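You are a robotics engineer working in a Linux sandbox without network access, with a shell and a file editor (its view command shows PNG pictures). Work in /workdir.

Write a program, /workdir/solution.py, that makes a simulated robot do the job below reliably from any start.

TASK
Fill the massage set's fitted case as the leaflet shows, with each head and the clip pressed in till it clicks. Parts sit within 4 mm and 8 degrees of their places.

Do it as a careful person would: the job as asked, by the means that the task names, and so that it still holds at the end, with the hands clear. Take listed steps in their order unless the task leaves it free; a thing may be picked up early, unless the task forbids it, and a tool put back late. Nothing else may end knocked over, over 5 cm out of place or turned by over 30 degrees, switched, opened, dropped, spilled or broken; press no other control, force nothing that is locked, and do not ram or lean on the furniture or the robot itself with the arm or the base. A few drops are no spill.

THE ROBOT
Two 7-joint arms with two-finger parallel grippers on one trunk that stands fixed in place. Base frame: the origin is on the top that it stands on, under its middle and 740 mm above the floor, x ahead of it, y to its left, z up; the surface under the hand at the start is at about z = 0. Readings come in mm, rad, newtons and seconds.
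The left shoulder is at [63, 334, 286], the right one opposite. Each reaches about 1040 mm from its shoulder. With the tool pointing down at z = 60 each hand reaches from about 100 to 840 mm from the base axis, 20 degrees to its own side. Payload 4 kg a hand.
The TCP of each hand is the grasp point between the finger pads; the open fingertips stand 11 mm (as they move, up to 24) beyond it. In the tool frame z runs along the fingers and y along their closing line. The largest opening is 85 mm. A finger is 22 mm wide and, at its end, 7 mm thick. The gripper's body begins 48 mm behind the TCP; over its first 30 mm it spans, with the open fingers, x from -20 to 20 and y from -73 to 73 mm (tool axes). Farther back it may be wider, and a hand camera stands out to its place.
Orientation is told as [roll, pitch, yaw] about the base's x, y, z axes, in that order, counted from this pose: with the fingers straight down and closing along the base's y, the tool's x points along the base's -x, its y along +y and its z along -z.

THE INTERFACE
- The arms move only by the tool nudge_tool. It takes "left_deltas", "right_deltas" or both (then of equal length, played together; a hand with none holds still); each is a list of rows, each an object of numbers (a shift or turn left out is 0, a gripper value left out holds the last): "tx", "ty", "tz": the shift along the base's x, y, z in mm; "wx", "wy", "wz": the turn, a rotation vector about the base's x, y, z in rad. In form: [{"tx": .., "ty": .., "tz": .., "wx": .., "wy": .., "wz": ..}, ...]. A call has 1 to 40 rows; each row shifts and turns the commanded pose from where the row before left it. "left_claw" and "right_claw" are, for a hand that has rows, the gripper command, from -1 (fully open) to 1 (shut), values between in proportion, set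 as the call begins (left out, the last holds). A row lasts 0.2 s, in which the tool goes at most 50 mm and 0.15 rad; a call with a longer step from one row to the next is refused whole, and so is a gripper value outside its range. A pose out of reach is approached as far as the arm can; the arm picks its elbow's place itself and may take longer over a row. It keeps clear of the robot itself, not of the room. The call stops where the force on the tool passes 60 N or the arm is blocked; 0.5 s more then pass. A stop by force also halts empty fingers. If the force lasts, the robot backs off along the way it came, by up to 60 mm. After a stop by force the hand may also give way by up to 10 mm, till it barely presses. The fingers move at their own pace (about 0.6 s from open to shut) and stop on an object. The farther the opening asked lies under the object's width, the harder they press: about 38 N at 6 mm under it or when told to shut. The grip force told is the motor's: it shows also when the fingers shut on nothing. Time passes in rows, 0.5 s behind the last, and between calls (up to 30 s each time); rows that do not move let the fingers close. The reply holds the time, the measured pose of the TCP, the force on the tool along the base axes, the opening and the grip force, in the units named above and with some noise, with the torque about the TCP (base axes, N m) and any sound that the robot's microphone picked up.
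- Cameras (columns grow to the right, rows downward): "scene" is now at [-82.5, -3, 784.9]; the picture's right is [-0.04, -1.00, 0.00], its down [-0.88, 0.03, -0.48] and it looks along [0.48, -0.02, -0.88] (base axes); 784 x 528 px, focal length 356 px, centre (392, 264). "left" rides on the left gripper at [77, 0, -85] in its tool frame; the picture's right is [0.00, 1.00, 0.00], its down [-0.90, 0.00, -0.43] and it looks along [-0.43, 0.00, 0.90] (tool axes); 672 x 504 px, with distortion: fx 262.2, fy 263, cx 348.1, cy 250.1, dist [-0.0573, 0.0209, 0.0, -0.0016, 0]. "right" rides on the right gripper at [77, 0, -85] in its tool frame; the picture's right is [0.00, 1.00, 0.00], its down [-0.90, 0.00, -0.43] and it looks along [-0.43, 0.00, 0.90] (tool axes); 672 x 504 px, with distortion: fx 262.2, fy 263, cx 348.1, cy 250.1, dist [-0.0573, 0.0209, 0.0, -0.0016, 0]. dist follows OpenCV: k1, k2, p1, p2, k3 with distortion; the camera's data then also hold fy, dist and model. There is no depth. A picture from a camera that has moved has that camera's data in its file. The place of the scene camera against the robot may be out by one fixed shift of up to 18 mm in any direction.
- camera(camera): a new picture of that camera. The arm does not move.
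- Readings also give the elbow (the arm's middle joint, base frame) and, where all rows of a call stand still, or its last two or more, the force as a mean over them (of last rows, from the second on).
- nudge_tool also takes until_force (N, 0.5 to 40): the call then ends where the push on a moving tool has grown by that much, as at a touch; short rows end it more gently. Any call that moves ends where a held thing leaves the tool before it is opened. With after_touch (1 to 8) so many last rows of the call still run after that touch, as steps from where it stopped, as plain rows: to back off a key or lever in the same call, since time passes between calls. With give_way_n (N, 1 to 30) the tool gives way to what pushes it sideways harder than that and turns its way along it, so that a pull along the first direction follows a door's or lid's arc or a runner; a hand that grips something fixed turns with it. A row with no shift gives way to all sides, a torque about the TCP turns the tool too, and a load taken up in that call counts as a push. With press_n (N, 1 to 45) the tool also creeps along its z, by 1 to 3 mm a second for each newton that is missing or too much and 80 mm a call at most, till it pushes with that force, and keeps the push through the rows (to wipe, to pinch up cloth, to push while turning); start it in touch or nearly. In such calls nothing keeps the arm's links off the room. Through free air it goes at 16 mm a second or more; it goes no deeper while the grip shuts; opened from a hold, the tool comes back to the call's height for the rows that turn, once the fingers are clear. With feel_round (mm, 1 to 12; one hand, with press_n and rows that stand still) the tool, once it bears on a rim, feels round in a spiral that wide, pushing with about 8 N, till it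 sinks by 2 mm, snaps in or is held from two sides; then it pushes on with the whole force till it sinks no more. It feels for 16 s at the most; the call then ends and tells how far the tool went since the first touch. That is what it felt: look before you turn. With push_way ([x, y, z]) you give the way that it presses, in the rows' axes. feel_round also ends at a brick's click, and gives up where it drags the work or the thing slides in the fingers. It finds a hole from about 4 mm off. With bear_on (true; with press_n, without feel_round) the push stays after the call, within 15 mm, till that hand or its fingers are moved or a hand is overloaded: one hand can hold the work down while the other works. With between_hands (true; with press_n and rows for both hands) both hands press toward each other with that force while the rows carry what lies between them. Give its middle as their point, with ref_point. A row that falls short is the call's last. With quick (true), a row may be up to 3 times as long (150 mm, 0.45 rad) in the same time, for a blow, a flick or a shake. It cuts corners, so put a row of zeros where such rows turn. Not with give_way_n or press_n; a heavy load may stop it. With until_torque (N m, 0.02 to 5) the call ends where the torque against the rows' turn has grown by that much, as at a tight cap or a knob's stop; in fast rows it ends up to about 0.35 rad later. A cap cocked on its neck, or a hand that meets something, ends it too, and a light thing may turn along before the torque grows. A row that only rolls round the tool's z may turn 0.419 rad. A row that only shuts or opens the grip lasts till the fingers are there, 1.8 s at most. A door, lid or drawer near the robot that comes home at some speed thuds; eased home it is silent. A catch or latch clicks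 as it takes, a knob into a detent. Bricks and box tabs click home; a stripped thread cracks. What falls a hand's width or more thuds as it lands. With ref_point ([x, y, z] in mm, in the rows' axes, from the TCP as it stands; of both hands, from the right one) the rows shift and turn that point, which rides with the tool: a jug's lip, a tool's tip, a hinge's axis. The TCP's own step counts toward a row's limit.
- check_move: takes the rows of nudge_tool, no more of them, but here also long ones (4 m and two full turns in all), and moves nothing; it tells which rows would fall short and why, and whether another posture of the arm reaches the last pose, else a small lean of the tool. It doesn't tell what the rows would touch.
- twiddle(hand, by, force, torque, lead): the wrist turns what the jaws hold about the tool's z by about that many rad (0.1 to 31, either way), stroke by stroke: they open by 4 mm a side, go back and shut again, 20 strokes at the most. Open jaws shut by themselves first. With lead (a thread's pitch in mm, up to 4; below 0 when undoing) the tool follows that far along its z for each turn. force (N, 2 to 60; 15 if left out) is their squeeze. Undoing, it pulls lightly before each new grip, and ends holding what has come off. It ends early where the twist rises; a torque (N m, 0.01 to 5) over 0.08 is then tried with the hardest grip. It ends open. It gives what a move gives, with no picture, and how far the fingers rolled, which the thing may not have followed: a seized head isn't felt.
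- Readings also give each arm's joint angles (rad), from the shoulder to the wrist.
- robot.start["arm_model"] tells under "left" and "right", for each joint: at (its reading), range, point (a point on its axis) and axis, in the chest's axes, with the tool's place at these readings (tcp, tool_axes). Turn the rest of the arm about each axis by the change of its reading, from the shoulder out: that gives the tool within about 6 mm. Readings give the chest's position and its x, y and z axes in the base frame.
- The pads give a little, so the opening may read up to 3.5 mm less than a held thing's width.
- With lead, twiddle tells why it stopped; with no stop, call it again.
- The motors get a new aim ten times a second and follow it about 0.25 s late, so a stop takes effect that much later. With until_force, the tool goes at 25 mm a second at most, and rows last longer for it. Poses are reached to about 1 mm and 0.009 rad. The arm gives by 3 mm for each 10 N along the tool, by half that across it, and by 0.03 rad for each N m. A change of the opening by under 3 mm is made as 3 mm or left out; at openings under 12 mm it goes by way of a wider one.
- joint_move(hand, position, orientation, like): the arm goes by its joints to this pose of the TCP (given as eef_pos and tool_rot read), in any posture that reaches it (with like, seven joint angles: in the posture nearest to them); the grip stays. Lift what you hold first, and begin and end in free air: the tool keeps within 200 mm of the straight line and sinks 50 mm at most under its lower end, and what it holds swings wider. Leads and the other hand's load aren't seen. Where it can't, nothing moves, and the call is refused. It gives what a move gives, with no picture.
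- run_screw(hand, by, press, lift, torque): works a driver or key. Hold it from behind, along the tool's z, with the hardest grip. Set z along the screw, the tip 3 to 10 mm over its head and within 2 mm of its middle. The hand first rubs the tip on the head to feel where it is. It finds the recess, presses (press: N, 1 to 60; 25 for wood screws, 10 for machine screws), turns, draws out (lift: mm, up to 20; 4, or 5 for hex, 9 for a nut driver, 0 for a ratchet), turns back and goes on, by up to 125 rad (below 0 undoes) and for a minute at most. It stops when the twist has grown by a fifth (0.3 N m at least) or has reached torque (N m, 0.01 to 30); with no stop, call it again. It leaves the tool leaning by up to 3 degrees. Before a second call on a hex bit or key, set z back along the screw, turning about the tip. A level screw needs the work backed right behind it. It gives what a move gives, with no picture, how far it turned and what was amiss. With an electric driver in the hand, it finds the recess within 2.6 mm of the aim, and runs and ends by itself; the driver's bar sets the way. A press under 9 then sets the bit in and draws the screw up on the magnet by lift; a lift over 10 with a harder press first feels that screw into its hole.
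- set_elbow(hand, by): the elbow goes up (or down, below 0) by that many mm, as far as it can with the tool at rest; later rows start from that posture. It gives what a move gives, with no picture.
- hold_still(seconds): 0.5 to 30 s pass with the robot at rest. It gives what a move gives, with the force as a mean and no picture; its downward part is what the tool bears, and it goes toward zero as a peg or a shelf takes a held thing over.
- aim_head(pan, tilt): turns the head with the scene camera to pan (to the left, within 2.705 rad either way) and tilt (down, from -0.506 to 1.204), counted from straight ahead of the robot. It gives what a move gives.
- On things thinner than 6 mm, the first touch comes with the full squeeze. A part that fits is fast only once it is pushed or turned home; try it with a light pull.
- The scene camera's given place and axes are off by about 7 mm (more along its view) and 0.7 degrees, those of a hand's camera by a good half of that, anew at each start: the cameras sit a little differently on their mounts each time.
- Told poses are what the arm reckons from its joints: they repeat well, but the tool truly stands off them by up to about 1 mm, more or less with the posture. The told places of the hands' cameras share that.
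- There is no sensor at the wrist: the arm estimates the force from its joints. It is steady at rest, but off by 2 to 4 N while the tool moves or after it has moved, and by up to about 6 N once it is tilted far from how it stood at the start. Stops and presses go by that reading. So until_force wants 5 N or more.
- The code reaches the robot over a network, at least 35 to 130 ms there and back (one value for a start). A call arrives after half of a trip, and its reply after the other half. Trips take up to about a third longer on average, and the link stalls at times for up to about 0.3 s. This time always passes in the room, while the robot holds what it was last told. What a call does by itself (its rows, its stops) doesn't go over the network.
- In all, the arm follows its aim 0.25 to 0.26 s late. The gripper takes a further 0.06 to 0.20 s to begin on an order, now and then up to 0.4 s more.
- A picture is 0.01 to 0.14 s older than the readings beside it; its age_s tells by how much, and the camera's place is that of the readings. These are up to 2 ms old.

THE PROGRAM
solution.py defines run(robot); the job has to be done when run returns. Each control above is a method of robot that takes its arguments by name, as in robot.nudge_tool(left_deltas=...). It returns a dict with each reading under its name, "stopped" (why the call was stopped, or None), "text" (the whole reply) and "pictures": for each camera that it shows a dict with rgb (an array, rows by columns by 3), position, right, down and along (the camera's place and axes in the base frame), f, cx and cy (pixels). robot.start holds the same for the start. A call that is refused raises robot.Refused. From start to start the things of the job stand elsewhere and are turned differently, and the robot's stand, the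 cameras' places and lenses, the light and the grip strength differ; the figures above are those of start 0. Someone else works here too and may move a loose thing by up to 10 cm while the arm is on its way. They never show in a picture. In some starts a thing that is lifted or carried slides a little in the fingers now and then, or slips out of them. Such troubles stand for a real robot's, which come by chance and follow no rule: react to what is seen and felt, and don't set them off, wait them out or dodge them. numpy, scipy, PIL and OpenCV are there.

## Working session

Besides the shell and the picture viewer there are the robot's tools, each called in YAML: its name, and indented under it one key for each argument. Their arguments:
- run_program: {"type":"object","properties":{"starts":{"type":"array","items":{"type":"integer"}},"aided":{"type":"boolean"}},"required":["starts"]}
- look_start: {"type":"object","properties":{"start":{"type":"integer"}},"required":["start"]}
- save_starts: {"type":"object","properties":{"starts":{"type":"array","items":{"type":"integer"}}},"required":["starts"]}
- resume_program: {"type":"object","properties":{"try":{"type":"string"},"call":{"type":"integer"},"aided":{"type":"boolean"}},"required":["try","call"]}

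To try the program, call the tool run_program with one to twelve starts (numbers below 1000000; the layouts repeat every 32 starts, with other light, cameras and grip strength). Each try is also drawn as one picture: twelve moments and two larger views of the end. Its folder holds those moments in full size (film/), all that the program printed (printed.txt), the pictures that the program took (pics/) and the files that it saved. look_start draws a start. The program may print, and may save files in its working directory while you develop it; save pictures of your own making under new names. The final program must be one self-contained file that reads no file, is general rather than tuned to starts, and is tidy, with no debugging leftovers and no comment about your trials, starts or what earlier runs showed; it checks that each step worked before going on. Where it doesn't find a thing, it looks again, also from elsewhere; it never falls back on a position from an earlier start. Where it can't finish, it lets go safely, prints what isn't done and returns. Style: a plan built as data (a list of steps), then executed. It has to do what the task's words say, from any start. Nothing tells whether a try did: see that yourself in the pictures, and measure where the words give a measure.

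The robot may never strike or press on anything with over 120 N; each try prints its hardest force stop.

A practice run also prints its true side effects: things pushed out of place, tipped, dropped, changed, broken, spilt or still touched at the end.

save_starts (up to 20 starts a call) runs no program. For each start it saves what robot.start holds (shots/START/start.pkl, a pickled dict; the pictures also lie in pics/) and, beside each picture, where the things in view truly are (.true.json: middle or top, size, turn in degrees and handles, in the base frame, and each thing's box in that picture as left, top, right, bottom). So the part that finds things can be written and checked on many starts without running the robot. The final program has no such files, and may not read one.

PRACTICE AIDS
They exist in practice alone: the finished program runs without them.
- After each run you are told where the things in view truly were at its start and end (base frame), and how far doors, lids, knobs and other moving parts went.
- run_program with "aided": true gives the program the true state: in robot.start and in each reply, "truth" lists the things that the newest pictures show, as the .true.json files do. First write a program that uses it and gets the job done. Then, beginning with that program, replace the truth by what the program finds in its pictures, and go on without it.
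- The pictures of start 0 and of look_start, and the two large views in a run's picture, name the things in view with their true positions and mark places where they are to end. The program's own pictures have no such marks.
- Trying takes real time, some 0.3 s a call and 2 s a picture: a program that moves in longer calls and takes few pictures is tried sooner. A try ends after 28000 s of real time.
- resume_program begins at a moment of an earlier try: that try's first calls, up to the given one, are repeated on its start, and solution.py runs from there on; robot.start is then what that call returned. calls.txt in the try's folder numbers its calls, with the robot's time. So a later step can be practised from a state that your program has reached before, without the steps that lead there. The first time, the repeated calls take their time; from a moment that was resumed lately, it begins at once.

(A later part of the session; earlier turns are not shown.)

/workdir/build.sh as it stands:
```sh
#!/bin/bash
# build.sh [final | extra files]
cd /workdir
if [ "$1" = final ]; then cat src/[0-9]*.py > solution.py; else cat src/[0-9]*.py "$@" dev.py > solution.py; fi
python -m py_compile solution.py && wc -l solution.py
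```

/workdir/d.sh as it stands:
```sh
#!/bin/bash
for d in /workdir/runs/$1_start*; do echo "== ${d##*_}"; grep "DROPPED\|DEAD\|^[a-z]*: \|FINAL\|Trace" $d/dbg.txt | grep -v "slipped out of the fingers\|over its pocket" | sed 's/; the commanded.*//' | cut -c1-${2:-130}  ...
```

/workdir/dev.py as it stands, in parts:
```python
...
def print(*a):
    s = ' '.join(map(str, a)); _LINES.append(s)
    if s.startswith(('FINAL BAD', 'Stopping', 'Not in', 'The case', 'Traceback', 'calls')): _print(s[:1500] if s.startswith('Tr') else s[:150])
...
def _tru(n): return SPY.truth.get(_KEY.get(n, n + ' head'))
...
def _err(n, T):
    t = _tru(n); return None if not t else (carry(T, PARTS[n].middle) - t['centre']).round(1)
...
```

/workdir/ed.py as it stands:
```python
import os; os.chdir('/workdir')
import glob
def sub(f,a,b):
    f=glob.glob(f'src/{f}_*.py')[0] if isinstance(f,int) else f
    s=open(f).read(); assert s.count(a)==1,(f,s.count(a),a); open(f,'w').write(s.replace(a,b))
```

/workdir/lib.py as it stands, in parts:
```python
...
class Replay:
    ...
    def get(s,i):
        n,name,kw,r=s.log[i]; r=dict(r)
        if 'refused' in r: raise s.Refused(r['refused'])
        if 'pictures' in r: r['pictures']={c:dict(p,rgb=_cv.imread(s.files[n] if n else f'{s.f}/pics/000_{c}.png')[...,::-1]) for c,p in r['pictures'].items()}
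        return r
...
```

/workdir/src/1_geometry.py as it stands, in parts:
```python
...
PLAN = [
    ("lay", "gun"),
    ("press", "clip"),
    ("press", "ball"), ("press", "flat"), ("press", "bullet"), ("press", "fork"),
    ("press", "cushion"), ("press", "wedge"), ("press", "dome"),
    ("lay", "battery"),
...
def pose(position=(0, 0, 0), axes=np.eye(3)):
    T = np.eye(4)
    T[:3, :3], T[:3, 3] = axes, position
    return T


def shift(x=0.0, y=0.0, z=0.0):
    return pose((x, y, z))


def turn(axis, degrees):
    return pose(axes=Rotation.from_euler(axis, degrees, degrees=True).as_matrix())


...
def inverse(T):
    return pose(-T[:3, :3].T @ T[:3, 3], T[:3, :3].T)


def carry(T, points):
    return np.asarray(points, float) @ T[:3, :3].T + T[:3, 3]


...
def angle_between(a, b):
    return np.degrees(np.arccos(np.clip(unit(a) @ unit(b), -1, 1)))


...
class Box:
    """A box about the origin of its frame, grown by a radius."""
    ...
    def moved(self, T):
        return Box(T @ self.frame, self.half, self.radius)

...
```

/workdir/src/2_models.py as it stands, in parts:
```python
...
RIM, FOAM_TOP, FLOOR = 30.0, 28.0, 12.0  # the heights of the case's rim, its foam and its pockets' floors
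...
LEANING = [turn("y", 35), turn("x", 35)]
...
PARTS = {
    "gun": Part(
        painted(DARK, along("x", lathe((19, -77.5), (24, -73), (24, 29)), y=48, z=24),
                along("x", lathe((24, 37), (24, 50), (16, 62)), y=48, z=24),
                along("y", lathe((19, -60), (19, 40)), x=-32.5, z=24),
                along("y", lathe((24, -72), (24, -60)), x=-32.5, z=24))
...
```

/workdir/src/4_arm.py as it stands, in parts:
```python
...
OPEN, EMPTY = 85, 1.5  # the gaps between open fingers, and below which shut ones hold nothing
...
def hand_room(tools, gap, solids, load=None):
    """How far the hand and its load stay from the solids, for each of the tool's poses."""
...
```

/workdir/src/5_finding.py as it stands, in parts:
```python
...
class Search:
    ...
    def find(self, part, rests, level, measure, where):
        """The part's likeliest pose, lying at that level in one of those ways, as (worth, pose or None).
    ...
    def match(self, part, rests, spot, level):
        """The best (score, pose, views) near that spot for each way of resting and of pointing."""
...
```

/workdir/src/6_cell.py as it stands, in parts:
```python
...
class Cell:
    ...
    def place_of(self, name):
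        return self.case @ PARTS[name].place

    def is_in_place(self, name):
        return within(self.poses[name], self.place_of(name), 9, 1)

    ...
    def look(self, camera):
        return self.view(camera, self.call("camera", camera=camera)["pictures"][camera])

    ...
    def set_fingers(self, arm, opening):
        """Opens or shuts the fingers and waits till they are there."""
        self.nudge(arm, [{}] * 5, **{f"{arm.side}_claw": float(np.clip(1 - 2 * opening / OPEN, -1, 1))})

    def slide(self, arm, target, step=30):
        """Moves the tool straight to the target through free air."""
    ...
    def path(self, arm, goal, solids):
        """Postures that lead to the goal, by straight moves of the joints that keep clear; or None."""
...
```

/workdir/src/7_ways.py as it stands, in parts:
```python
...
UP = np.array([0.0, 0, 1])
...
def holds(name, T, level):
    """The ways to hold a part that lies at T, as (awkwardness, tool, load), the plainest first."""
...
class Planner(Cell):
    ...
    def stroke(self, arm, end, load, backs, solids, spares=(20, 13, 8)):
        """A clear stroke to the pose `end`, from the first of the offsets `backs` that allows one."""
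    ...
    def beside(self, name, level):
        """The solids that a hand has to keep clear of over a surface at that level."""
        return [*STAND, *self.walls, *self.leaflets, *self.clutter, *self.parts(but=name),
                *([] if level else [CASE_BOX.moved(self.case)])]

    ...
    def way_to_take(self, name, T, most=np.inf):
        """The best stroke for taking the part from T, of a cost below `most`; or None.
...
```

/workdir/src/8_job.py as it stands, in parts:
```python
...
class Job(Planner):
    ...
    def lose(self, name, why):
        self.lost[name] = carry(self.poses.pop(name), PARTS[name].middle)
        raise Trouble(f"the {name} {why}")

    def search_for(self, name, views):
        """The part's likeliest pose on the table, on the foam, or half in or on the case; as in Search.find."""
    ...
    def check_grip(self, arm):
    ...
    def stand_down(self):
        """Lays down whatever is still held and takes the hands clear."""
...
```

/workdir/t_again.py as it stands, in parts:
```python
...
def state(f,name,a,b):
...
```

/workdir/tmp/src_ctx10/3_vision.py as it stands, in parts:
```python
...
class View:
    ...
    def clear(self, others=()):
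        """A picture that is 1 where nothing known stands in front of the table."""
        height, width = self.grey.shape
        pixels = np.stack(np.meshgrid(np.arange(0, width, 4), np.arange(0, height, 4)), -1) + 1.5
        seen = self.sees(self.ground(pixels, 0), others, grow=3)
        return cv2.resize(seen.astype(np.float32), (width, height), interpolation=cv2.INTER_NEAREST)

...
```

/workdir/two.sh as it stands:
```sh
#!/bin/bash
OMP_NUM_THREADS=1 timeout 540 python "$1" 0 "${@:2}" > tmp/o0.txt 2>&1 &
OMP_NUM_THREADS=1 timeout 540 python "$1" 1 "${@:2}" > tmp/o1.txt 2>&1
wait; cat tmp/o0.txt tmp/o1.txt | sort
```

run_program:
  starts: [1,2,3,4,5]
  aided: true

```text
start 1: the program ran to its end; ended at 1486 s after 811 calls; force stops 0; side effects: none; picture: runs/040_start1/film.png
truly, at the start (base frame, mm): fitted case middle [370.0, 70.0, 15.0], turned -90.0 degrees; display massage gun middle [566.0, 426.0, 24.0], turned 125.0 degrees; battery pack middle [347.0, 408.0, 18.0], turned 177.0 degrees; charger middle [195.0, -405.0, 32.0], turned -170.0 degrees; oil bottle middle [587.0, -310.0, 38.0], turned -146.0 degrees; ball head middle [427.0, -271.0, 16.0], turned -74.0 degrees; flat head middle [286.0, -222.0, 15.0], turned -42.0 degrees; bullet head middle [463.0, -180.0, 12.0], turned -36.0 degrees; fork head middle [323.0, -397.0, 10.0], turned -124.0 degrees; cushion head middle [500.0, -352.0, 18.0], turned -54.0 degrees; wedge head middle [98.0, -146.0, 11.0], turned 48.0 degrees; dome head middle [156.0, -4.0, 14.0], turned -116.0 degrees; holding clip middle [115.0, 160.0, 10.0], turned -109.0 degrees; leaflet middle [649.0, 18.0, 133.0], turned -90.0 degrees; bulb cage middle [365.0, -475.0, 38.0], turned -90.0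 degrees; bulb cage middle [365.0, -565.0, 38.0], turned -90.0 degrees
truly, at the end (base frame, mm): fitted case middle [370.0, 70.0, 15.0], turned -90.0 degrees; display massage gun middle [345.0, 149.0, 36.0], turned -91.0 degrees; battery pack middle [321.0, 30.0, 30.0], turned 90.0 degrees; charger middle [291.0, -56.0, 44.0], turned -90.0 degrees; oil bottle middle [366.0, -54.0, 50.0], turned -125.0 degrees; ball head middle [453.0, 223.0, 45.0], turned 69.0 degrees; flat head middle [442.0, 182.0, 44.0], turned -144.0 degrees; bullet head middle [453.0, 121.0, 46.0], turned 98.0 degrees; fork head middle [452.0, 70.0, 45.0], turned 89.0 degrees; cushion head middle [452.0, 19.0, 41.0], turned -91.0 degrees; wedge head middle [452.0, -32.0, 45.0], turned 90.0 degrees; dome head middle [452.0, -83.0, 38.0], turned 179.0 degrees; holding clip middle [325.0, 182.0, 39.0], turned -90.0 degrees; leaflet middle [649.0, 18.0, 133.0], turned -90.0 degrees
Not in the case: flat.
FINAL BAD ['flat'] gun 3.4/0/1 clip 0.1/0/0 ball 1.0/0/0 flat 15.4/53/0 bullet 1.0/1/0 fork 0.0/0/1 cushion 0.0/0/0 wedge 0.0/0/0 dome 0.5/1/0 battery
calls 811 clock 1485.2 real 1045 cpu 192

start 2: the program ran to its end; ended at 1584 s after 852 calls; force stops 0; side effects: none; picture: runs/040_start2/film.png
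truly, at the start (base frame, mm): fitted case middle [346.0, 140.0, 15.0], turned -90.0 degrees; display massage gun middle [236.0, 477.0, 24.0], turned 166.0 degrees; battery pack middle [394.0, 445.0, 18.0], turned 85.0 degrees; charger middle [348.0, -231.0, 32.0], turned 161.0 degrees; oil bottle middle [170.0, -349.0, 38.0], turned -13.0 degrees; ball head middle [403.0, -348.0, 16.0], turned -118.0 degrees; flat head middle [123.0, -76.0, 15.0], turned -53.0 degrees; bullet head middle [548.0, -201.0, 12.0], turned -7.0 degrees; fork head middle [453.0, -199.0, 10.0], turned -147.0 degrees; cushion head middle [52.0, -125.0, 18.0], turned 98.0 degrees; wedge head middle [186.0, -203.0, 11.0], turned 122.0 degrees; dome head middle [156.0, 8.0, 14.0], turned -110.0 degrees; holding clip middle [32.0, 187.0, 10.0], turned 161.0 degrees; leaflet middle [581.0, 78.0, 133.0], turned -92.0 degrees; bulb cage middle [315.0, -425.0, 38.0], turned -90.0 degrees
truly, at the end (base frame, mm): fitted case middle [346.0, 140.0, 15.0], turned -90.0 degrees; display massage gun middle [321.0, 219.0, 36.0], turned -90.0 degrees; battery pack middle [297.0, 100.0, 30.0], turned 90.0 degrees; charger middle [269.0, 15.0, 44.0], turned 90.0 degrees; oil bottle middle [343.0, 15.0, 50.0], turned -2.0 degrees; ball head middle [429.0, 293.0, 45.0], turned -122.0 degrees; flat head middle [428.0, 243.0, 38.0], turned 178.0 degrees; bullet head middle [429.0, 191.0, 46.0], turned -69.0 degrees; fork head middle [428.0, 140.0, 45.0], turned -90.0 degrees; cushion head middle [428.0, 89.0, 41.0], turned -176.0 degrees; wedge head middle [428.0, 39.0, 45.0], turned 90.0 degrees; dome head middle [429.0, -12.0, 38.0], turned 165.0 degrees; holding clip middle [301.0, 252.0, 39.0],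 turned -90.0 degrees; leaflet middle [581.0, 78.0, 133.0], turned -92.0 degrees
The case is filled.
calls 852 clock 1583.3 real 1130 cpu 183

start 3: the program ran to its end; ended at 1151 s after 619 calls; force stops 0; side effects: none; picture: runs/040_start3/film.png
truly, at the start (base frame, mm): fitted case middle [382.0, 188.0, 15.0], turned -95.0 degrees; display massage gun middle [239.0, 510.0, 24.0], turned 30.0 degrees; battery pack middle [487.0, 612.0, 18.0], turned -55.0 degrees; charger middle [103.0, -249.0, 32.0], turned 73.0 degrees; oil bottle middle [308.0, -198.0, 38.0], turned -51.0 degrees; ball head middle [299.0, -77.0, 16.0], turned 140.0 degrees; flat head middle [212.0, 173.0, 15.0], turned 83.0 degrees; bullet head middle [205.0, -239.0, 12.0], turned 20.0 degrees; fork head middle [475.0, -158.0, 10.0], turned -114.0 degrees; cushion head middle [577.0, -177.0, 18.0], turned -7.0 degrees; wedge head middle [612.0, -255.0, 11.0], turned 151.0 degrees; dome head middle [324.0, -269.0, 14.0], turned -160.0 degrees; holding clip middle [425.0, 435.0, 10.0], turned -6.0 degrees; leaflet middle [640.0, 173.0, 133.0], turned -92.0 degrees; bulb cage middle [365.0, -375.0, 38.0], turned -90.0 degrees; pink shade middle [265.0, -375.0, 9.0], turned -90.0 degrees
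truly, at the end (base frame, mm): fitted case middle [382.0, 188.0, 15.0], turned -95.0 degrees; display massage gun middle [362.0, 270.0, 36.0], turned -96.0 degrees; battery pack middle [330.0, 151.0, 30.0], turned -95.0 degrees; charger middle [293.0, 69.0, 44.0], turned -95.0 degrees; oil bottle middle [367.0, 63.0, 50.0], turned 13.0 degrees; ball head middle [476.0, 334.0, 45.0], turned 130.0 degrees; flat head middle [462.0, 294.0, 43.0], turned 169.0 degrees; bullet head middle [468.0, 232.0, 46.0], turned -72.0 degrees; fork head middle [463.0, 181.0, 45.0], turned 86.0 degrees; cushion head middle [459.0, 130.0, 41.0], turned 175.0 degrees; wedge head middle [455.0, 79.0, 45.0], turned 85.0 degrees; dome head middle [451.0, 29.0, 38.0], turned -95.0 degrees; holding clip middle [346.0, 303.0, 39.0], turned -95.0 degrees; bulb cage middle [365.0, -375.0, 38.0], turned -90.0 degrees; leaflet middle [640.0, 173.0, 133.0], turned -92.0 degrees; bulb cage middle [365.0, -465.0, 38.0], turned -90.0 degrees
Not in the case: flat.
FINAL BAD ['flat'] gun 1.2/0/1 clip 1.1/0/0 ball 1.3/1/0 flat 16.4/55/0 bullet 0.4/1/0 fork 0.7/0/1 cushion 0.2/0/0 wedge 0.3/0/0 dome 1.0/0/0 battery
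calls 619 clock 1151.0 real 807 cpu 141

start 4: the program ran to its end; ended at 2285 s after 1122 calls; force stops 0; side effects: none; picture: runs/040_start4/film.png
truly, at the start (base frame, mm): fitted case middle [389.0, 209.0, 15.0], turned -90.0 degrees; display massage gun middle [153.0, 612.0, 24.0], turned 133.0 degrees; battery pack middle [470.0, 505.0, 18.0], turned 19.0 degrees; charger middle [427.0, -120.0, 32.0], turned 3.0 degrees; oil bottle middle [672.0, -167.0, 38.0], turned -164.0 degrees; ball head middle [276.0, -139.0, 16.0], turned 101.0 degrees; flat head middle [585.0, -81.0, 15.0], turned -155.0 degrees; bullet head middle [352.0, -66.0, 12.0], turned -2.0 degrees; fork head middle [207.0, 48.0, 10.0], turned -30.0 degrees; cushion head middle [519.0, -248.0, 18.0], turned 152.0 degrees; wedge head middle [133.0, -44.0, 11.0], turned -135.0 degrees; dome head middle [267.0, -57.0, 14.0], turned 103.0 degrees; holding clip middle [164.0, 264.0, 10.0], turned -76.0 degrees; leaflet middle [633.0, 222.0, 133.0], turned -88.0 degrees; bulb cage middle [365.0, -375.0, 38.0], turned -90.0 degrees; pink shade middle [265.0, -375.0, 9.0], turned -90.0 degrees
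truly, at the end (base frame, mm): fitted case middle [389.0, 209.0, 15.0], turned -90.0 degrees; display massage gun middle [362.0, 289.0, 36.0], turned -90.0 degrees; battery pack middle [342.0, 167.0, 36.0], turned -90.0 degrees; charger middle [311.0, 84.0, 44.0], turned 90.0 degrees; oil bottle middle [383.0, 84.0, 50.0], turned -134.0 degrees; ball head middle [513.0, 355.0, 35.0], turned 4.0 degrees; flat head middle [471.0, 311.0, 38.0], turned 56.0 degrees; bullet head middle [469.0, 275.0, 54.0], turned -167.0 degrees; fork head middle [471.0, 209.0, 45.0], turned 90.0 degrees; cushion head middle [471.0, 158.0, 41.0], turned 180.0 degrees; wedge head middle [471.0, 107.0, 45.0], turned -90.0 degrees; dome head middle [471.0, 56.0, 38.0], turned -10.0 degrees; holding clip middle [344.0, 321.0, 39.0], turned 90.0 degrees; leaflet middle [633.0, 222.0, 133.0], turned -88.0 degrees
Not in the case: ball, bullet, battery.
FINAL BAD ['ball', 'bullet', 'battery'] gun 1.2/0/0 clip 0.1/0/0 ball 43.7/132/0 flat 0.0/0/0 bullet 17.1/33/0 fork 0.0/0/0 cushion 0.0/0/0 wedge 0.0/
calls 1122 clock 2284.7 real 1535 cpu 390

start 5: the program ran to its end; ended at 1604 s after 861 calls; force stops 0; side effects: none; picture: runs/040_start5/film.png
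truly, at the start (base frame, mm): fitted case middle [384.0, 136.0, 15.0], turned -90.0 degrees; display massage gun middle [76.0, 175.0, 24.0], turned -101.0 degrees; battery pack middle [343.0, 596.0, 18.0], turned -143.0 degrees; charger middle [327.0, -100.0, 32.0], turned 126.0 degrees; oil bottle middle [595.0, -309.0, 38.0], turned -68.0 degrees; ball head middle [539.0, -175.0, 16.0], turned -158.0 degrees; flat head middle [454.0, -233.0, 15.0], turned 43.0 degrees; bullet head middle [98.0, -51.0, 12.0], turned -111.0 degrees; fork head middle [343.0, -196.0, 10.0], turned 53.0 degrees; cushion head middle [472.0, -320.0, 18.0], turned -105.0 degrees; wedge head middle [336.0, -307.0, 11.0], turned -92.0 degrees; dome head middle [208.0, -171.0, 14.0], turned -107.0 degrees; holding clip middle [475.0, 455.0, 10.0], turned 111.0 degrees; leaflet middle [631.0, 94.0, 133.0], turned -86.0 degrees; bulb cage middle [365.0, -425.0, 38.0], turned -90.0 degrees; bulb cage middle [365.0, -515.0, 38.0], turned -90.0 degrees
truly, at the end (base frame, mm): fitted case middle [384.0, 135.0, 15.0], turned -90.0 degrees; display massage gun middle [357.0, 216.0, 36.0], turned -90.0 degrees; battery pack middle [335.0, 94.0, 30.0], turned 91.0 degrees; charger middle [307.0, 10.0, 44.0], turned -90.0 degrees; oil bottle middle [379.0, 11.0, 50.0], turned 60.0 degrees; ball head middle [465.0, 289.0, 45.0], turned -78.0 degrees; flat head middle [466.0, 238.0, 38.0], turned -171.0 degrees; bullet head middle [466.0, 187.0, 46.0], turned 180.0 degrees; fork head middle [466.0, 136.0, 45.0], turned 91.0 degrees; cushion head middle [467.0, 85.0, 41.0], turned -179.0 degrees; wedge head middle [467.0, 34.0, 45.0], turned 91.0 degrees; dome head middle [467.0, -17.0, 38.0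], turned 177.0 degrees; holding clip middle [339.0, 247.0, 39.0], turned 90.0 degrees; leaflet middle [631.0, 94.0, 133.0], turned -86.0 degrees; bulb cage middle [365.0, -425.0, 38.0], turned -90.0 degrees; pink shade middle [265.0, -425.0, 9.0], turned -90.0 degrees
The case is filled.
calls 861 clock 1603.9 real 1200 cpu 258
```

```bash
cd /workdir && ./d.sh 040
```

```text
== start1
 1 gun: the gun is not where it was
 1 DROPPED gun from 2 [ 2.3 -1.4] -> [4. 2. 2.] tilt 2
 1 gun: the gun stands 4 mm too high
 1 gun: the left hand was stopped: stopped in row 4 (left hand): the held thing left the tool
 1 gun: the gun stands 3 mm too high
 1 DROPPED clip from 20 [2.4 2. ] -> [ -3. -19.  14.] tilt 48
 1 clip: the clip may have tipped over
 1 DROPPED ball from 20 [0.  1.8] -> [22.  5. -2.] tilt 72
 1 DROPPED flat from 20 [ 2.3 -0. ] -> [-10. -10.   6.] tilt 53
 1 flat: the flat can't be taken from where it seems to lie
 1 DEAD: there is no way on for the flat
 1 DROPPED cushion from 45 [-0.7  0.7] -> [23. 10.  3.] tilt 77
 1 DROPPED wedge from 20 [ 0.3 -0.6] -> [ 2. -1. 12.] tilt 4
 1 battery: the left arm did not get through: stopped (left hand): the held thing left the tool
 1 DROPPED battery from 20 [-0.6  2.5] -> [-1. -0.  0.] tilt 0
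 1 charger: there is no free way for the left arm
 1 FINAL BAD ['flat'] gun 3.4/0/1 clip 0.1/0/0 ball 1.0/0/0 flat 15.4/53/0 bullet 1.0/1/0 fork 0.0/0/1 cushion 0.0/0/0 wedge 0.0/0/0 
== start2
 1 DROPPED gun from 8 [ 0.8 -1.6] -> [2. 2. 0.] tilt 0
 1 clip: the clip is not where it was
 1 DROPPED clip from 2 [-0.7  0.5] -> [ 0. -1.  1.] tilt 0
 1 DROPPED ball from 2 [ 1.3 -3.9] -> [-21. -11.  -1.] tilt 67
 1 DROPPED bullet from 8 [-0.8  1.5] -> [11. -2.  9.] tilt 23
 1 DROPPED fork from 20 [-1.9 -2.4] -> [-16.  15.   0.] tilt 62
 1 fork: the fork may have tipped over
 1 DROPPED wedge from 2 [0.9 1.2] -> [-1. -2. 12.] tilt 3
 1 DROPPED dome from 2 [-0.6 -1.6] -> [-12.  -1.   8.] tilt 37
 1 DROPPED battery from 8 [4.3 0.4] -> [-1.  1.  8.] tilt 10
 1 battery: the battery stands 3 mm too high
 1 battery: the left hand was stopped: stopped in row 4 (left hand): the held thing left the tool
 1 battery: the left hand was stopped: stopped in row 3 (left hand): the held thing left the tool
 1 battery: the battery stands 15 mm too high
 1 FINAL OK gun 3.4/0/0 clip 0.1/0/0 ball 1.0/0/0 flat 1.0/1/0 bullet 1.0/1/0 fork 0.0/1/0 cushion 0.0/1/0 wedge 1.0/1/0 dome 1.5/1/0
== start3
 1 DROPPED gun from 20 [-1.5  2.3] -> [0. 1. 2.] tilt 8
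 1 DROPPED clip from 2 [-2.2  0.6] -> [ 0. 11.  8.] tilt 35
 1 clip: the left hand met something on its way to the clip
 1 clip: the right hand met something on its way to the clip
 1 clip: the clip may have tipped over
 1 DROPPED flat from 45 [ 1.4 -0.9] -> [-11. -10.   6.] tilt 55
 1 flat: the flat can't be taken from where it seems to lie
 1 DEAD: there is no way on for the flat
 1 DROPPED bullet from 20 [0.  2.9] -> [ 6. -8.  9.] tilt 21
 1 FINAL BAD ['flat'] gun 1.2/0/1 clip 1.1/0/0 ball 1.3/1/0 flat 16.4/55/0 bullet 0.4/1/0 fork 0.7/0/1 cushion 0.2/0/0 wedge 0.3/0/0 
== start4
 1 DROPPED gun from 45 [1.4 1.4] -> [0. 1. 0.] tilt 0
 1 DROPPED clip from 8 [ 0.4 -0.1] -> [-1. -0.  1.] tilt 0
 1 DROPPED ball from 8 [-3.8  0.9] -> [ 6. 41. -9.] tilt 131
 1 ball: the ball can't be taken from where it seems to lie
 1 DEAD: there is no way on for the ball
 1 DROPPED flat from 20 [1.1 1.3] -> [20. -1.  4.] tilt 77
 1 DROPPED bullet from 20 [ 1.  -1.6] -> [-16.  -2.   8.] tilt 33
 1 bullet: the bullet can't be taken from where it seems to lie
 2 bullet: the left hand met something on its way to the bullet
 1 bullet: the right hand met something on its way to the bullet
 1 bullet: the left hand met something on its way to the bullet
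 1 bullet: the right hand met something on its way to the bullet
 1 bullet: the left hand met something on its way to the bullet
 1 bullet: the right hand met something on its way to the bullet
 2 bullet: the left hand met something on its way to the bullet
 1 bullet: the right hand met something on its way to the bullet
 1 bullet: the left hand met something on its way to the bullet
 1 bullet: the right hand met something on its way to the bullet
 1 bullet: the left hand met something on its way to the bullet
 2 bullet: the right hand met something on its way to the bullet
 2 bullet: the left hand met something on its way to the bullet
 1 bullet: the right hand met something on its way to the bullet
 1 bullet: the left hand met something on its way to the bullet
 1 bullet: the right hand met something on its way to the bullet
 1 bullet: the left hand met something on its way to the bullet
 1 bullet: the right hand met something on its way to the bullet
 1 DEAD: the bullet did not go in
 1 DROPPED fork from 20 [-2.6  0.3] -> [-11.   7.   9.] tilt 28
 1 DROPPED wedge from 20 [0.1 2.8] -> [27.  2. -1.] tilt 74
 1 DROPPED dome from 45 [1.5 0.2] -> [  3. -17.   2.] tilt 75
 1 DROPPED battery from 45 [ 2.5 -1.1] -> [-3.  1.  6.] tilt 30
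 1 battery: the battery stands 13 mm too high
 1 battery: the left hand was stopped: stopped in row 4 (left hand): the held thing left the tool
 1 battery: the left hand was stopped: stopped in row 3 (left hand): the held thing left the tool
 1 battery: the battery stands 14 mm too high
 1 battery: the left hand got no proper grip on the battery
 5 battery: the right hand got no proper grip on the battery
 1 battery: the left hand got no proper grip on the battery
 1 battery: the left hand was stopped: stopped in row 4 (left hand): the held thing left the tool
 1 battery: the battery stands 14 mm too high
 1 battery: the left hand was stopped: stopped in row 4 (left hand): the held thing left the tool
 1 battery: the battery stands 14 mm too high
 2 battery: the left hand got no proper grip on the battery
 4 battery: the right hand got no proper grip on the battery
 2 battery: the left hand got no proper grip on the battery
 2 battery: the right hand got no proper grip on the battery
 1 DEAD: the battery did not go in
 1 FINAL BAD ['ball', 'bullet', 'battery'] gun 1.2/0/0 clip 0.1/0/0 ball 43.7/132/0 flat 0.0/0/0 bullet 17.1/33/0 fork 0.0/0/0 cushio
== start5
 1 DROPPED clip from 20 [ 0.7 -1.1] -> [0. 1. 1.] tilt 0
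 1 DROPPED ball from 45 [-0.3 -1.1] -> [-163.    7.  -29.] tilt 78
 1 DROPPED flat from 2 [-0.3 -0.8] -> [ 3.  1. 12.] tilt 6
 1 battery: the left hand was stopped: stopped in row 1 (left hand): the held thing left the tool
 1 DROPPED charger from 8 [ 1.6 -0.9] -> [0. 6. 3.] tilt 14
 1 charger: the charger is not in its pocket
 9 charger: the left hand met something on its way to the charger
 1 charger: the charger is not in its pocket
 1 DROPPED bottle from 20 [-1.8 -2.2] -> [-6.  5.  2.] tilt 15
 1 bottle: the bottle stands 3 mm too high
 1 FINAL OK gun 1.0/0/0 clip 0.1/0/0 ball 1.4/1/0 flat 1.0/1/0 bullet 1.0/0/0 fork 1.0/0/1 cushion 1.4/0/0 wedge 1.4/0/1 dome 1.5/2/0
```

```bash
cd /workdir && grep -n -A4 "DROPPED flat" runs/040_start[13]/dbg.txt | cut -c1-200; grep -A8 "DROPPED ball\|DROPPED bullet" runs/040_start4/dbg.txt | cut -c1-200; grep -A32 "DROPPED battery" runs/040_start4/dbg.txt | cut -c1-170
```

```text
runs/040_start1/dbg.txt:128:DROPPED flat from 20 [ 2.3 -0. ] -> [-10. -10.   6.] tilt 53
runs/040_start1/dbg.txt-129-flat: the flat slipped out of the fingers
runs/040_start1/dbg.txt-130-[391 744s] FIND AGAIN flat
runs/040_start1/dbg.txt-131-[395 746s] park right
runs/040_start1/dbg.txt-132-[403 768s]  found [-0.8  1.  -0.9] {'name': 'flat head', 'centre': [442.0, 182.0, 44.0], 'size': [36.0, 36.0, 52.0], 'yaw': -144.0, 'tilt': 53, 'foot_top_z': [10.0, 77.0]}
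--
runs/040_start3/dbg.txt:96:DROPPED flat from 45 [ 1.4 -0.9] -> [-11. -10.   6.] tilt 55
runs/040_start3/dbg.txt-97-flat: the flat slipped out of the fingers
runs/040_start3/dbg.txt-98-[280 550s] FIND AGAIN flat
runs/040_start3/dbg.txt-99-[291 564s]  found [-0.8  0.7 -0.8] {'name': 'flat head', 'centre': [462.0, 294.0, 44.0], 'size': [36.0, 36.0, 52.0], 'yaw': 169.0, 'tilt': 55, 'foot_top_z': [9.0, 78.0]}
runs/040_start3/dbg.txt-100-flat: the flat can't be taken from where it seems to lie
DROPPED ball from 8 [-3.8  0.9] -> [ 6. 41. -9.] tilt 131
ball: the ball slipped out of the fingers
[187 363s] FIND AGAIN ball
[220 450s]  found [  4.2   6.8 -19.1] {'name': 'ball head', 'centre': [512.0, 355.0, 36.0], 'size': [38.0, 38.0, 66.0], 'yaw': 4.0, 'tilt': 131, 'foot_top_z': [-1.0, 73.0]}
ball: the ball can't be taken from where it seems to lie
[220 450s] FIND AGAIN ball
[242 517s]  found [ -1.5   2.7 -13.2] {'name': 'ball head', 'centre': [512.0, 355.0, 36.0], 'size': [38.0, 38.0, 66.0], 'yaw': 4.0, 'tilt': 131, 'foot_top_z': [-1.0, 73.0]}
DEAD: there is no way on for the ball
[242 517s]  SEAT ball
--
DROPPED bullet from 20 [ 1.  -1.6] -> [-16.  -2.   8.] tilt 33
bullet: the bullet slipped out of the fingers
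[363 742s] FIND AGAIN bullet
[374 756s]  found [ 0.6 -0.1 -0.8] {'name': 'bullet head', 'centre': [469.0, 275.0, 54.0], 'size': [24.0, 24.0, 68.0], 'yaw': -170.0, 'tilt': 33, 'foot_top_z': [18.0, 89.0]}
bullet: the bullet can't be taken from where it seems to lie
[374 756s] FIND AGAIN bullet
[385 784s]  found [ 0.8 -0.3 -0.5] {'name': 'bullet head', 'centre': [469.0, 275.0, 54.0], 'size': [24.0, 24.0, 68.0], 'yaw': -170.0, 'tilt': 33, 'foot_top_z': [18.0, 89.0]}
[385 784s] stroke left bullet at [469. 280.  83.] lean 0 w 29 cost 29.8
[388 801s]  refit (1.00 n76 0.2/0.0) [ 0.7 -0.4 -0.5]
DROPPED battery from 45 [ 2.5 -1.1] -> [-3.  1.  6.] tilt 30
battery: the battery slipped out over its pocket
[873 1786s] stroke right battery at [307. 167.  71.] lean 0 w 0 cost 0.4
[874 1788s] park left
[878 1798s]  feel {} miss [ 0.37  0.22 27.7 ] F [ 0.9 -0.9  2.1] gap 0.0 True None
[879 1800s]  feel {'force': 18, 'step': 2} miss [ 2.08  4.58 27.8 ] F [ 0.4 -0.2  2.2] gap 0.0 True None
battery: the battery stands 13 mm too high
[882 1803s] stroke left battery at [340. 167.  62.] lean 0 w 35 cost 0.7
[883 1805s] park right
[885 1810s]  refit  [-0.8 -2.6  1.1]
[887 1815s]  refit  [-0.8 -2.6  1.1]
   TEXT 889 nudge_tool ['stopped in row 4 (left hand): the held thing left the tool; the commanded pose is now the measured one']
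battery: the left hand was stopped: stopped in row 4 (left hand): the held thing left the tool; the commanded pose is now the measured one
   TEXT 890 nudge_tool ['stopped in row 3 (left hand): the held thing left the tool; the commanded pose is now the measured one']
battery: the left hand was stopped: stopped in row 3 (left hand): the held thing left the tool; the commanded pose is now the measured one
battery: the battery slipped out over its pocket
[892 1822s] stroke right battery at [307. 167.  71.] lean 0 w 0 cost 0.2
[892 1822s] park left
[896 1830s]  feel {} miss [ 0.47  0.52 28.5 ] F [1.  0.6 0.4] gap 0.0 True None
[897 1832s]  feel {'force': 18, 'step': 2} miss [ 2.18  4.68 27.9 ] F [0.4 0.3 0.3] gap 0.0 True None
battery: the battery stands 14 mm too high
[900 1834s] stroke left battery at [340. 167.  63.] lean 0 w 35 cost 0.7
[901 1837s] park right
[903 1842s]  refit  [-0.8  0.4  1.6]
[905 1847s]  refit  [-0.8  0.4  1.6]
battery: the left hand got no proper grip on the battery
[909 1854s] stroke right battery at [340. 167.  63.] lean 0 w 35 cost 0.9
[910 1857s] park left
[912 1865s]  refit  [-0.8  0.4  1.6]
[914 1869s]  refit  [-0.8  0.4  1.6]
battery: the right hand got no proper grip on the battery
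[918 1877s] stroke right battery at [344. 167.  62.] lean 15 w 35 cost 1.6
[919 1878s]  refit  [-1.8  0.4  1.6]
```

```bash
cd /workdir && cp -r src tmp/src_b && PYTHONPATH=. python - <<'E'
from ed import sub
sub(1,'        return Box(T @ self.frame, self.half, self.radius)\n','        return replace(self, frame=T @ self.frame)\n')
sub(1,'''def box(x, y, z, radius=0.0):''','''@dataclass
class TrimmedBox(Box):
    """A box whose edges are cut away by a cylinder about each of its axes."""
    radii: tuple = ()

    def distance(self, points):
        squares = ((points - self.frame[:3, 3]) @ self.frame[:3, :3]) ** 2
        return np.maximum(super().distance(points), (np.sqrt(squares @ (1 - np.eye(3))) - self.radii).max(-1))


def box_around(points):
    middle = (points.min(0) + points.max(0)) / 2
    radii = np.sqrt((points - middle) ** 2 @ (1 - np.eye(3))).max(0)
    return TrimmedBox(pose(middle), points.max(0) - middle, radii=radii)


def box(x, y, z, radius=0.0):''')
sub(2,'self.boxes = [box(*zip(solid.min(0), solid.max(0))) for solid, _ in self.pieces]','self.boxes = [box_around(solid) for solid, _ in self.pieces]')
sub(7,'''        by_feel = 7 if load.askew and load is not arm.load else 0  # round things are slimmer than their boxes
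''','')
sub(7,'if room + by_feel < (5','if room < (5')
E
cat > tmp/g6.py <<'E'
import sys; sys.path.insert(0,'/workdir')
from t_again import *
cases=[('040_start1','flat',391,403),('040_start3','flat',280,291),('040_start4','bullet',363,374),('039_start3','clip',115,127),('040_start4','ball',187,220),('038_start130','clip',107,115)]
out=[]
import os
for f,name,a,b in cases[int(sys.argv[1])::2]:
    fn=f'/workdir/tmp/st_{f}_{name}.pkl'
    j,V,t=state(f,name,a,b if not os.path.exists(fn) else a)
    if os.path.exists(fn): T=pickle.load(open(fn,'rb'))
    else: w,T=j.search_for(name,V); pickle.dump(T,open(fn,'wb'))
    p=PARTS[name]
    for n in list(j.poses):
        if not j.is_in_place(n) and np.linalg.norm(j.poses[n][:3,3]-T[:3,3])<200: print('  near',n)
    j.poses[name]=T; t0=time.time(); s=j.way_to_take(name,T)
    print(f,name,carry(inverse(j.case)@T,p.middle).round(), (inverse(j.case)@T)[:3,2], None if s is None else (s.arm.side,round(s.cost,1),s.load.width,s.opening,s.load.askew,'tool z',s.end[:3,2],'tcp in part',inverse(s.load.pose)[:3,3].round()),round(time.time()-t0),'s')
    own=[b.moved(T) for b in p.boxes]; R=[]
    for aw,tool,load in holds(name,T,RIM):
        if hand_room([tool],min(load.width+20,OPEN),own)[0]>1: R.append((round(hand_room([tool],load.width+8,j.beside(name,RIM))[0],1),round(aw,1),load.width,load.askew))
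    print('    ',[tuple(map(float,r)) for r in sorted(R,reverse=True)[:12:2]])
E
timeout 550 ./two.sh tmp/g6.py
```

```text
     [(-1.5, 16.5, 41.0, 1.0), (-1.5, 15.8, 41.0, 1.0), (-1.5, 15.0, 41.0, 1.0), (-2.2, 14.2, 41.0, 1.0), (-2.8, 0.0, 20.0, 0.0), (-3.2, 14.5, 41.0, 1.0)]
     [(1.5, 0.0, 24.0, 0.0), (1.2, 0.8, 24.0, 0.0), (1.0, 3.8, 24.0, 0.0), (0.9, 1.5, 24.0, 0.0), (0.8, 3.0, 24.0, 0.0), (0.7, 2.2, 24.0, 0.0)]
     [(5.2, 21.8, 41.0, 1.0), (5.0, 22.5, 41.0, 1.0), (4.4, 21.0, 41.0, 1.0), (2.9, 20.2, 41.0, 1.0), (1.7, 23.2, 41.0, 1.0), (1.6, 19.5, 41.0, 1.0)]
     [(5.6, 12.0, 25.0, 1.0), (5.2, 13.8, 14.0, 1.0), (5.2, 13.8, 14.0, 1.0), (5.1, 13.0, 14.0, 1.0), (5.1, 12.8, 25.0, 1.0), (5.0, 12.8, 25.0, 1.0)]
     [(7.3, 12.0, 25.0, 1.0), (6.9, 13.8, 14.0, 1.0), (6.9, 13.8, 14.0, 1.0), (6.8, 13.0, 14.0, 1.0), (6.2, 12.8, 25.0, 1.0), (6.2, 12.8, 25.0, 1.0)]
     []
  near ball
  near battery
  near flat
038_start130 clip [-112.  -34.   47.] [-0.03  0.59  0.81] ('right', np.float64(23.7), 25, 33, True, 'tool z', array([ 0., -0., -1.]), 'tcp in part', array([-10.,  -0.,  64.])) 6 s
039_start3 clip [-113.  -35.   45.] [-0.02  0.6   0.8 ] ('left', np.float64(25.5), 25, 33, True, 'tool z', array([ 0., -0., -1.]), 'tcp in part', array([-11.,  -0.,  65.])) 5 s
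040_start1 flat [-113.   71.   43.] [-0.56 -0.59  0.58] ('left', np.float64(34.1), 41, 61, True, 'tool z', array([-0.28,  0.07, -0.96]), 'tcp in part', array([-2., 19., 50.])) 16 s
040_start3 flat [-113.   71.   43.] [-0.58 -0.6   0.55] None 12 s
040_start4 ball [-154.  127.   17.] [0.58 0.54 0.6 ] None 8 s
040_start4 bullet [-67.  80.  53.] [-0.54 -0.08  0.84] None 20 s
```

```bash
cd /workdir && PYTHONPATH=. python - <<'E'
from ed import sub
sub(2,'LEANING = [turn("y", 35), turn("x", 35)]','LEANING = [turn("y", 35), turn("x", 35), turn("y", 135)]')
sub(8,'''        on_table = beside.find(part, part.rests, 0, measure,
''','''        rests = part.rests + LEANING
        on_table = beside.find(part, rests, 0, measure,
''')
sub(8,'''        rests = part.rests + LEANING
        on_case =''','''        on_case =''')
sub(8,'''        self.doubted = set()  # those that were looked for anew because no hand could get at them
''','')
sub(6,'''        self.chance =''','''        self.awkward = set()  # the parts that no hand could get at in the usual way
        self.chance =''')
sub(7,'''        spares = [spare for spare in spares if load.width + spare <= OPEN]
''','''        spares = [spare for spare in spares if load.width + spare <= OPEN]
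        by_feel = 5 if load.name in self.awkward and not arm.load else 0  # it may brush against a neighbour
''')
sub(7,'if room < (5','if room + by_feel < (5')
sub(8,'''        elif arm is None and (stroke := self.way_to_take(name, self.poses[name])):
''','''        elif arm is None and len(self.failed) > 2 and name not in self.awkward:
            self.doubt(name)
        elif arm is None and (stroke := self.way_to_take(name, self.poses[name])):
''')
sub(8,'''        elif arm is None and name not in self.doubted:
            self.doubted.add(name)
            self.lose(name, "can't be taken from where it seems to lie")
''','''        elif arm is None and name not in self.awkward:
            self.doubt(name)
''')
sub(8,'''    def search_for(self''','''    def doubt(self, name):
        self.awkward.add(name)
        self.failed.clear()
        self.lose(name, "can't be taken from where it seems to lie")

    def search_for(self''')
E
grep -c "  found " runs/*/dbg.txt | grep -v ":0" | tr '\n' ' '; du -sh runs; ls runs/020*/ | head -20
```

```text
runs/016_start3/dbg.txt:1 runs/016_start5/dbg.txt:1 runs/016_start8/dbg.txt:2 runs/017_start1/dbg.txt:2 runs/017_start17/dbg.txt:1 runs/017_start8/dbg.txt:1 runs/018_start10/dbg.txt:2 runs/018_start12/dbg.txt:1 runs/018_start14/dbg.txt:2 runs/018_start2/dbg.txt:3 runs/018_start21/dbg.txt:1 runs/018_start9/dbg.txt:1 runs/019_start11/dbg.txt:6 runs/019_start13/dbg.txt:9 runs/019_start15/dbg.txt:7 runs/019_start19/dbg.txt:5 runs/019_start20/dbg.txt:9 runs/020_start32/dbg.txt:1 runs/020_start45/dbg.txt:2 runs/020_start48/dbg.txt:1 runs/021_start37/dbg.txt:1 runs/021_start38/dbg.txt:1 runs/021_start43/dbg.txt:1 runs/021_start52/dbg.txt:1 runs/022_start34/dbg.txt:1 runs/022_start36/dbg.txt:1 runs/022_start40/dbg.txt:3 runs/022_start41/dbg.txt:3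 runs/023_start40/dbg.txt:14 runs/023_start42/dbg.txt:11 runs/023_start44/dbg.txt:11 runs/024_start46/dbg.txt:1 runs/024_start49/dbg.txt:2 runs/024_start72/dbg.txt:1 runs/025_start65/dbg.txt:9 runs/025_start67/dbg.txt:13 runs/025_start70/dbg.txt:13 runs/025_start75/dbg.txt:13 runs/026_start68/dbg.txt:1 runs/026_start69/dbg.txt:1 runs/026_start71/dbg.txt:1 runs/027_start77/dbg.txt:2 runs/027_start78/dbg.txt:3 runs/027_start79/dbg.txt:1 runs/028_start82/dbg.txt:1 runs/029_start77/dbg.txt:3 runs/031_start100/dbg.txt:1 runs/031_start55/dbg.txt:1 runs/031_start96/dbg.txt:2 runs/031_start97/dbg.txt:2 runs/031_start98/dbg.txt:2 runs/032_start101/dbg.txt:1 runs/032_start102/dbg.txt:2 runs/032_start57/dbg.txt:2 runs/032_start58/dbg.txt:1 runs/033_start103/dbg.txt:10 runs/033_start104/dbg.txt:10 runs/034_start106/dbg.txt:2 runs/035_start111/dbg.txt:1 runs/035_start112/dbg.txt:1 runs/035_start113/dbg.txt:1 runs/036_start87/dbg.txt:1 runs/036_start88/dbg.txt:4 runs/036_start90/dbg.txt:1 runs/037_start118/dbg.txt:1 runs/037_start120/dbg.txt:4 runs/038_start118/dbg.txt:1 runs/038_start122/dbg.txt:1 runs/038_start128/dbg.txt:1 runs/038_start130/dbg.txt:2 runs/039_start0/dbg.txt:3 runs/039_start1/dbg.txt:10 runs/039_start2/dbg.txt:7 runs/039_start3/dbg.txt:5 runs/040_start1/dbg.txt:9 runs/040_start2/dbg.txt:8 runs/040_start3/dbg.txt:5 runs/040_start4/dbg.txt:9 runs/040_start5/dbg.txt:6 8.8G	runs
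runs/020_start19/:
calls.txt
dbg.txt
film
film.png
log.pkl
pics
printed.txt
rec.pkl
solution.py

runs/020_start32/:
calls.txt
dbg.txt
film
film.png
log.pkl
pics
printed.txt
rec.pkl
```

```bash
cd /workdir && timeout 400 python t_again.py 040_start4 battery 883 914
```

```text
{'name': 'battery pack', 'centre': [341.0, 167.0, 36.0], 'size': [35.0, 92.0, 35.0], 'yaw': -90.0, 'tilt': 36, 'foot_top_z': [12.0, 61.0]}Traceback (most recent call last):
  File "/workdir/t_again.py", line 29, in <module>
    W=[v for v in V if v.n<=b]; t0=time.time(); w,T=j.search_for(name,W); print(b,'->',round(w,2),None if T is None else (carry(T,p.middle),round(angle_between(T[:3,2],UP))),round(time.time()-t0),'s')
                                                    ~~~~~~~~~~~~^^^^^^^^
  File "solution", line 1677, in search_for
  File "solution", line 955, in find
  File "solution", line 944, in agreed
TypeError: cannot unpack non-iterable numpy.float64 object
```

View /workdir/tmp/a.png

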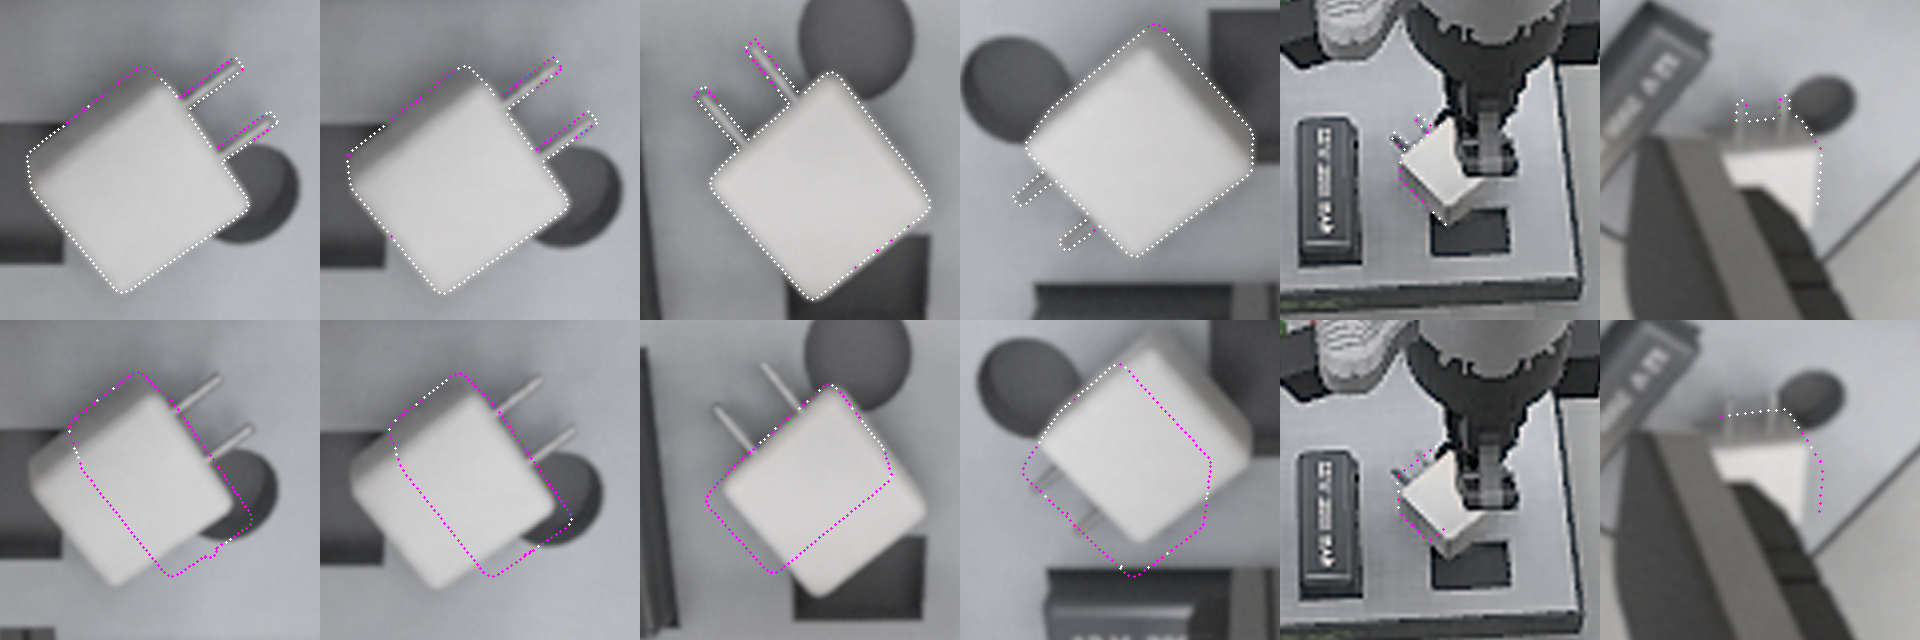

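```bash
cd /workdir && cat > tmp/reg_one.py <<'E'
import sys,re; sys.path.insert(0,'/workdir')
from t_again import *
f,name,a,b,old=sys.argv[1:6]
j,V,t=state(f,name,int(a),int(b)); p=PARTS[name]; t0=time.time(); w,T=j.search_for(name,V)
e=None if T is None else np.linalg.norm(carry(T,p.middle)-t['centre']).round(1)
print(f,name,a,b,'old',old,'new',e,'w',round(w,2),'tilt',None if T is None else round(angle_between(T[:3,2],UP)),t['tilt'],'z',t['centre'][2],round(time.time()-t0),'s',flush=True)
E
python - <<'E'
import glob,re,numpy as np,random
out=[]
for d in sorted(glob.glob('runs/0*/dbg.txt')):
    f=d.split('/')[1]
    if f[:3] not in('023','025','031','032','034','035','036','037','038','039','040'): continue
    cur=None
    for l in open(d):
        m=re.match(r'\[(\d+) \d+s\] FIND AGAIN (\w+)',l)
        if m: cur=m.groups()
        m=re.match(r'\[(\d+) \d+s\]  found \[([^\]]*)\]',l)
        if m and cur: out.append(f"{f} {cur[1]} {cur[0]} {m.group(1)} {np.linalg.norm([float(x) for x in m.group(2).split()]):.1f}"); cur=None
random.seed(1); random.shuffle(out); open('tmp/reg_list.txt','w').write('\n'.join(out)+'\n'); print(len(out))
E
rm -rf tmp/src_reg; cp -r src tmp/src_reg
(cat tmp/reg_list.txt | SRC=/workdir/tmp/src_reg OMP_NUM_THREADS=1 nice xargs -L1 timeout 200 python tmp/reg_one.py > tmp/reg_out.txt 2>&1 &) 
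cat > laydrops.py <<'E'


# ======================================================================== repeated low drops of laid parts (practice only)
PLAN[:] = [('lay', 'gun')] + [('lay', 'battery')] * 5 + [('lay', 'charger')] * 3 + [('lay', 'bottle')] * 3
_lu, _co = Job.line_up, Job.carry_out
def _line_up(self, stroke, place):
    if not hasattr(self, 'rng'): self.rng = np.random.default_rng(int(abs(self.case[0, 3] * 1000)))
    ok = _lu(self, stroke, place)
    arm, name = stroke.arm, stroke.load.name
    if ok and self.todrop:
        self.todrop = False
        h = self.rng.choice([8, 20, 45]); d = self.rng.normal(0, 3, 2)
        self.slide(arm, shift(d[0], d[1], h) @ arm.aim)
        self.set_fingers(arm, min(arm.load.width + 14, OPEN))
        self.slide(arm, shift(z=max(55 - h, 10)) @ arm.aim)
        self.set_fingers(arm, 0); self.look('scene'); self.look(arm.side)
        t = _tru(name)
        print(f'DROPPED {name} from', h, d.round(1), '->', (carry(inverse(self.case), t['centre']) - carry(PARTS[name].place, PARTS[name].middle)).round(), 'tilt', t.get('tilt'))
        self.check_grip(arm)
    return ok
def _carry_out(self, action, name):
    self.todrop = name != 'gun'
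    if name in self.done:
        self.done.remove(name); self.poses[name] = shift(z=1.2) @ self.place_of(name); self.stood_high.clear(); self.awkward.clear()
    try: _co(self, action, name); self.look('scene'); print('done:', _err(name, self.place_of(name)), _tru(name)['tilt'])
    except DeadEnd as e:
        print('DEAD:', e); self.stand_down()
Job.line_up, Job.carry_out = _line_up, _carry_out
E
./build.sh laydrops.py
```

```text
181
2184 solution.py
```

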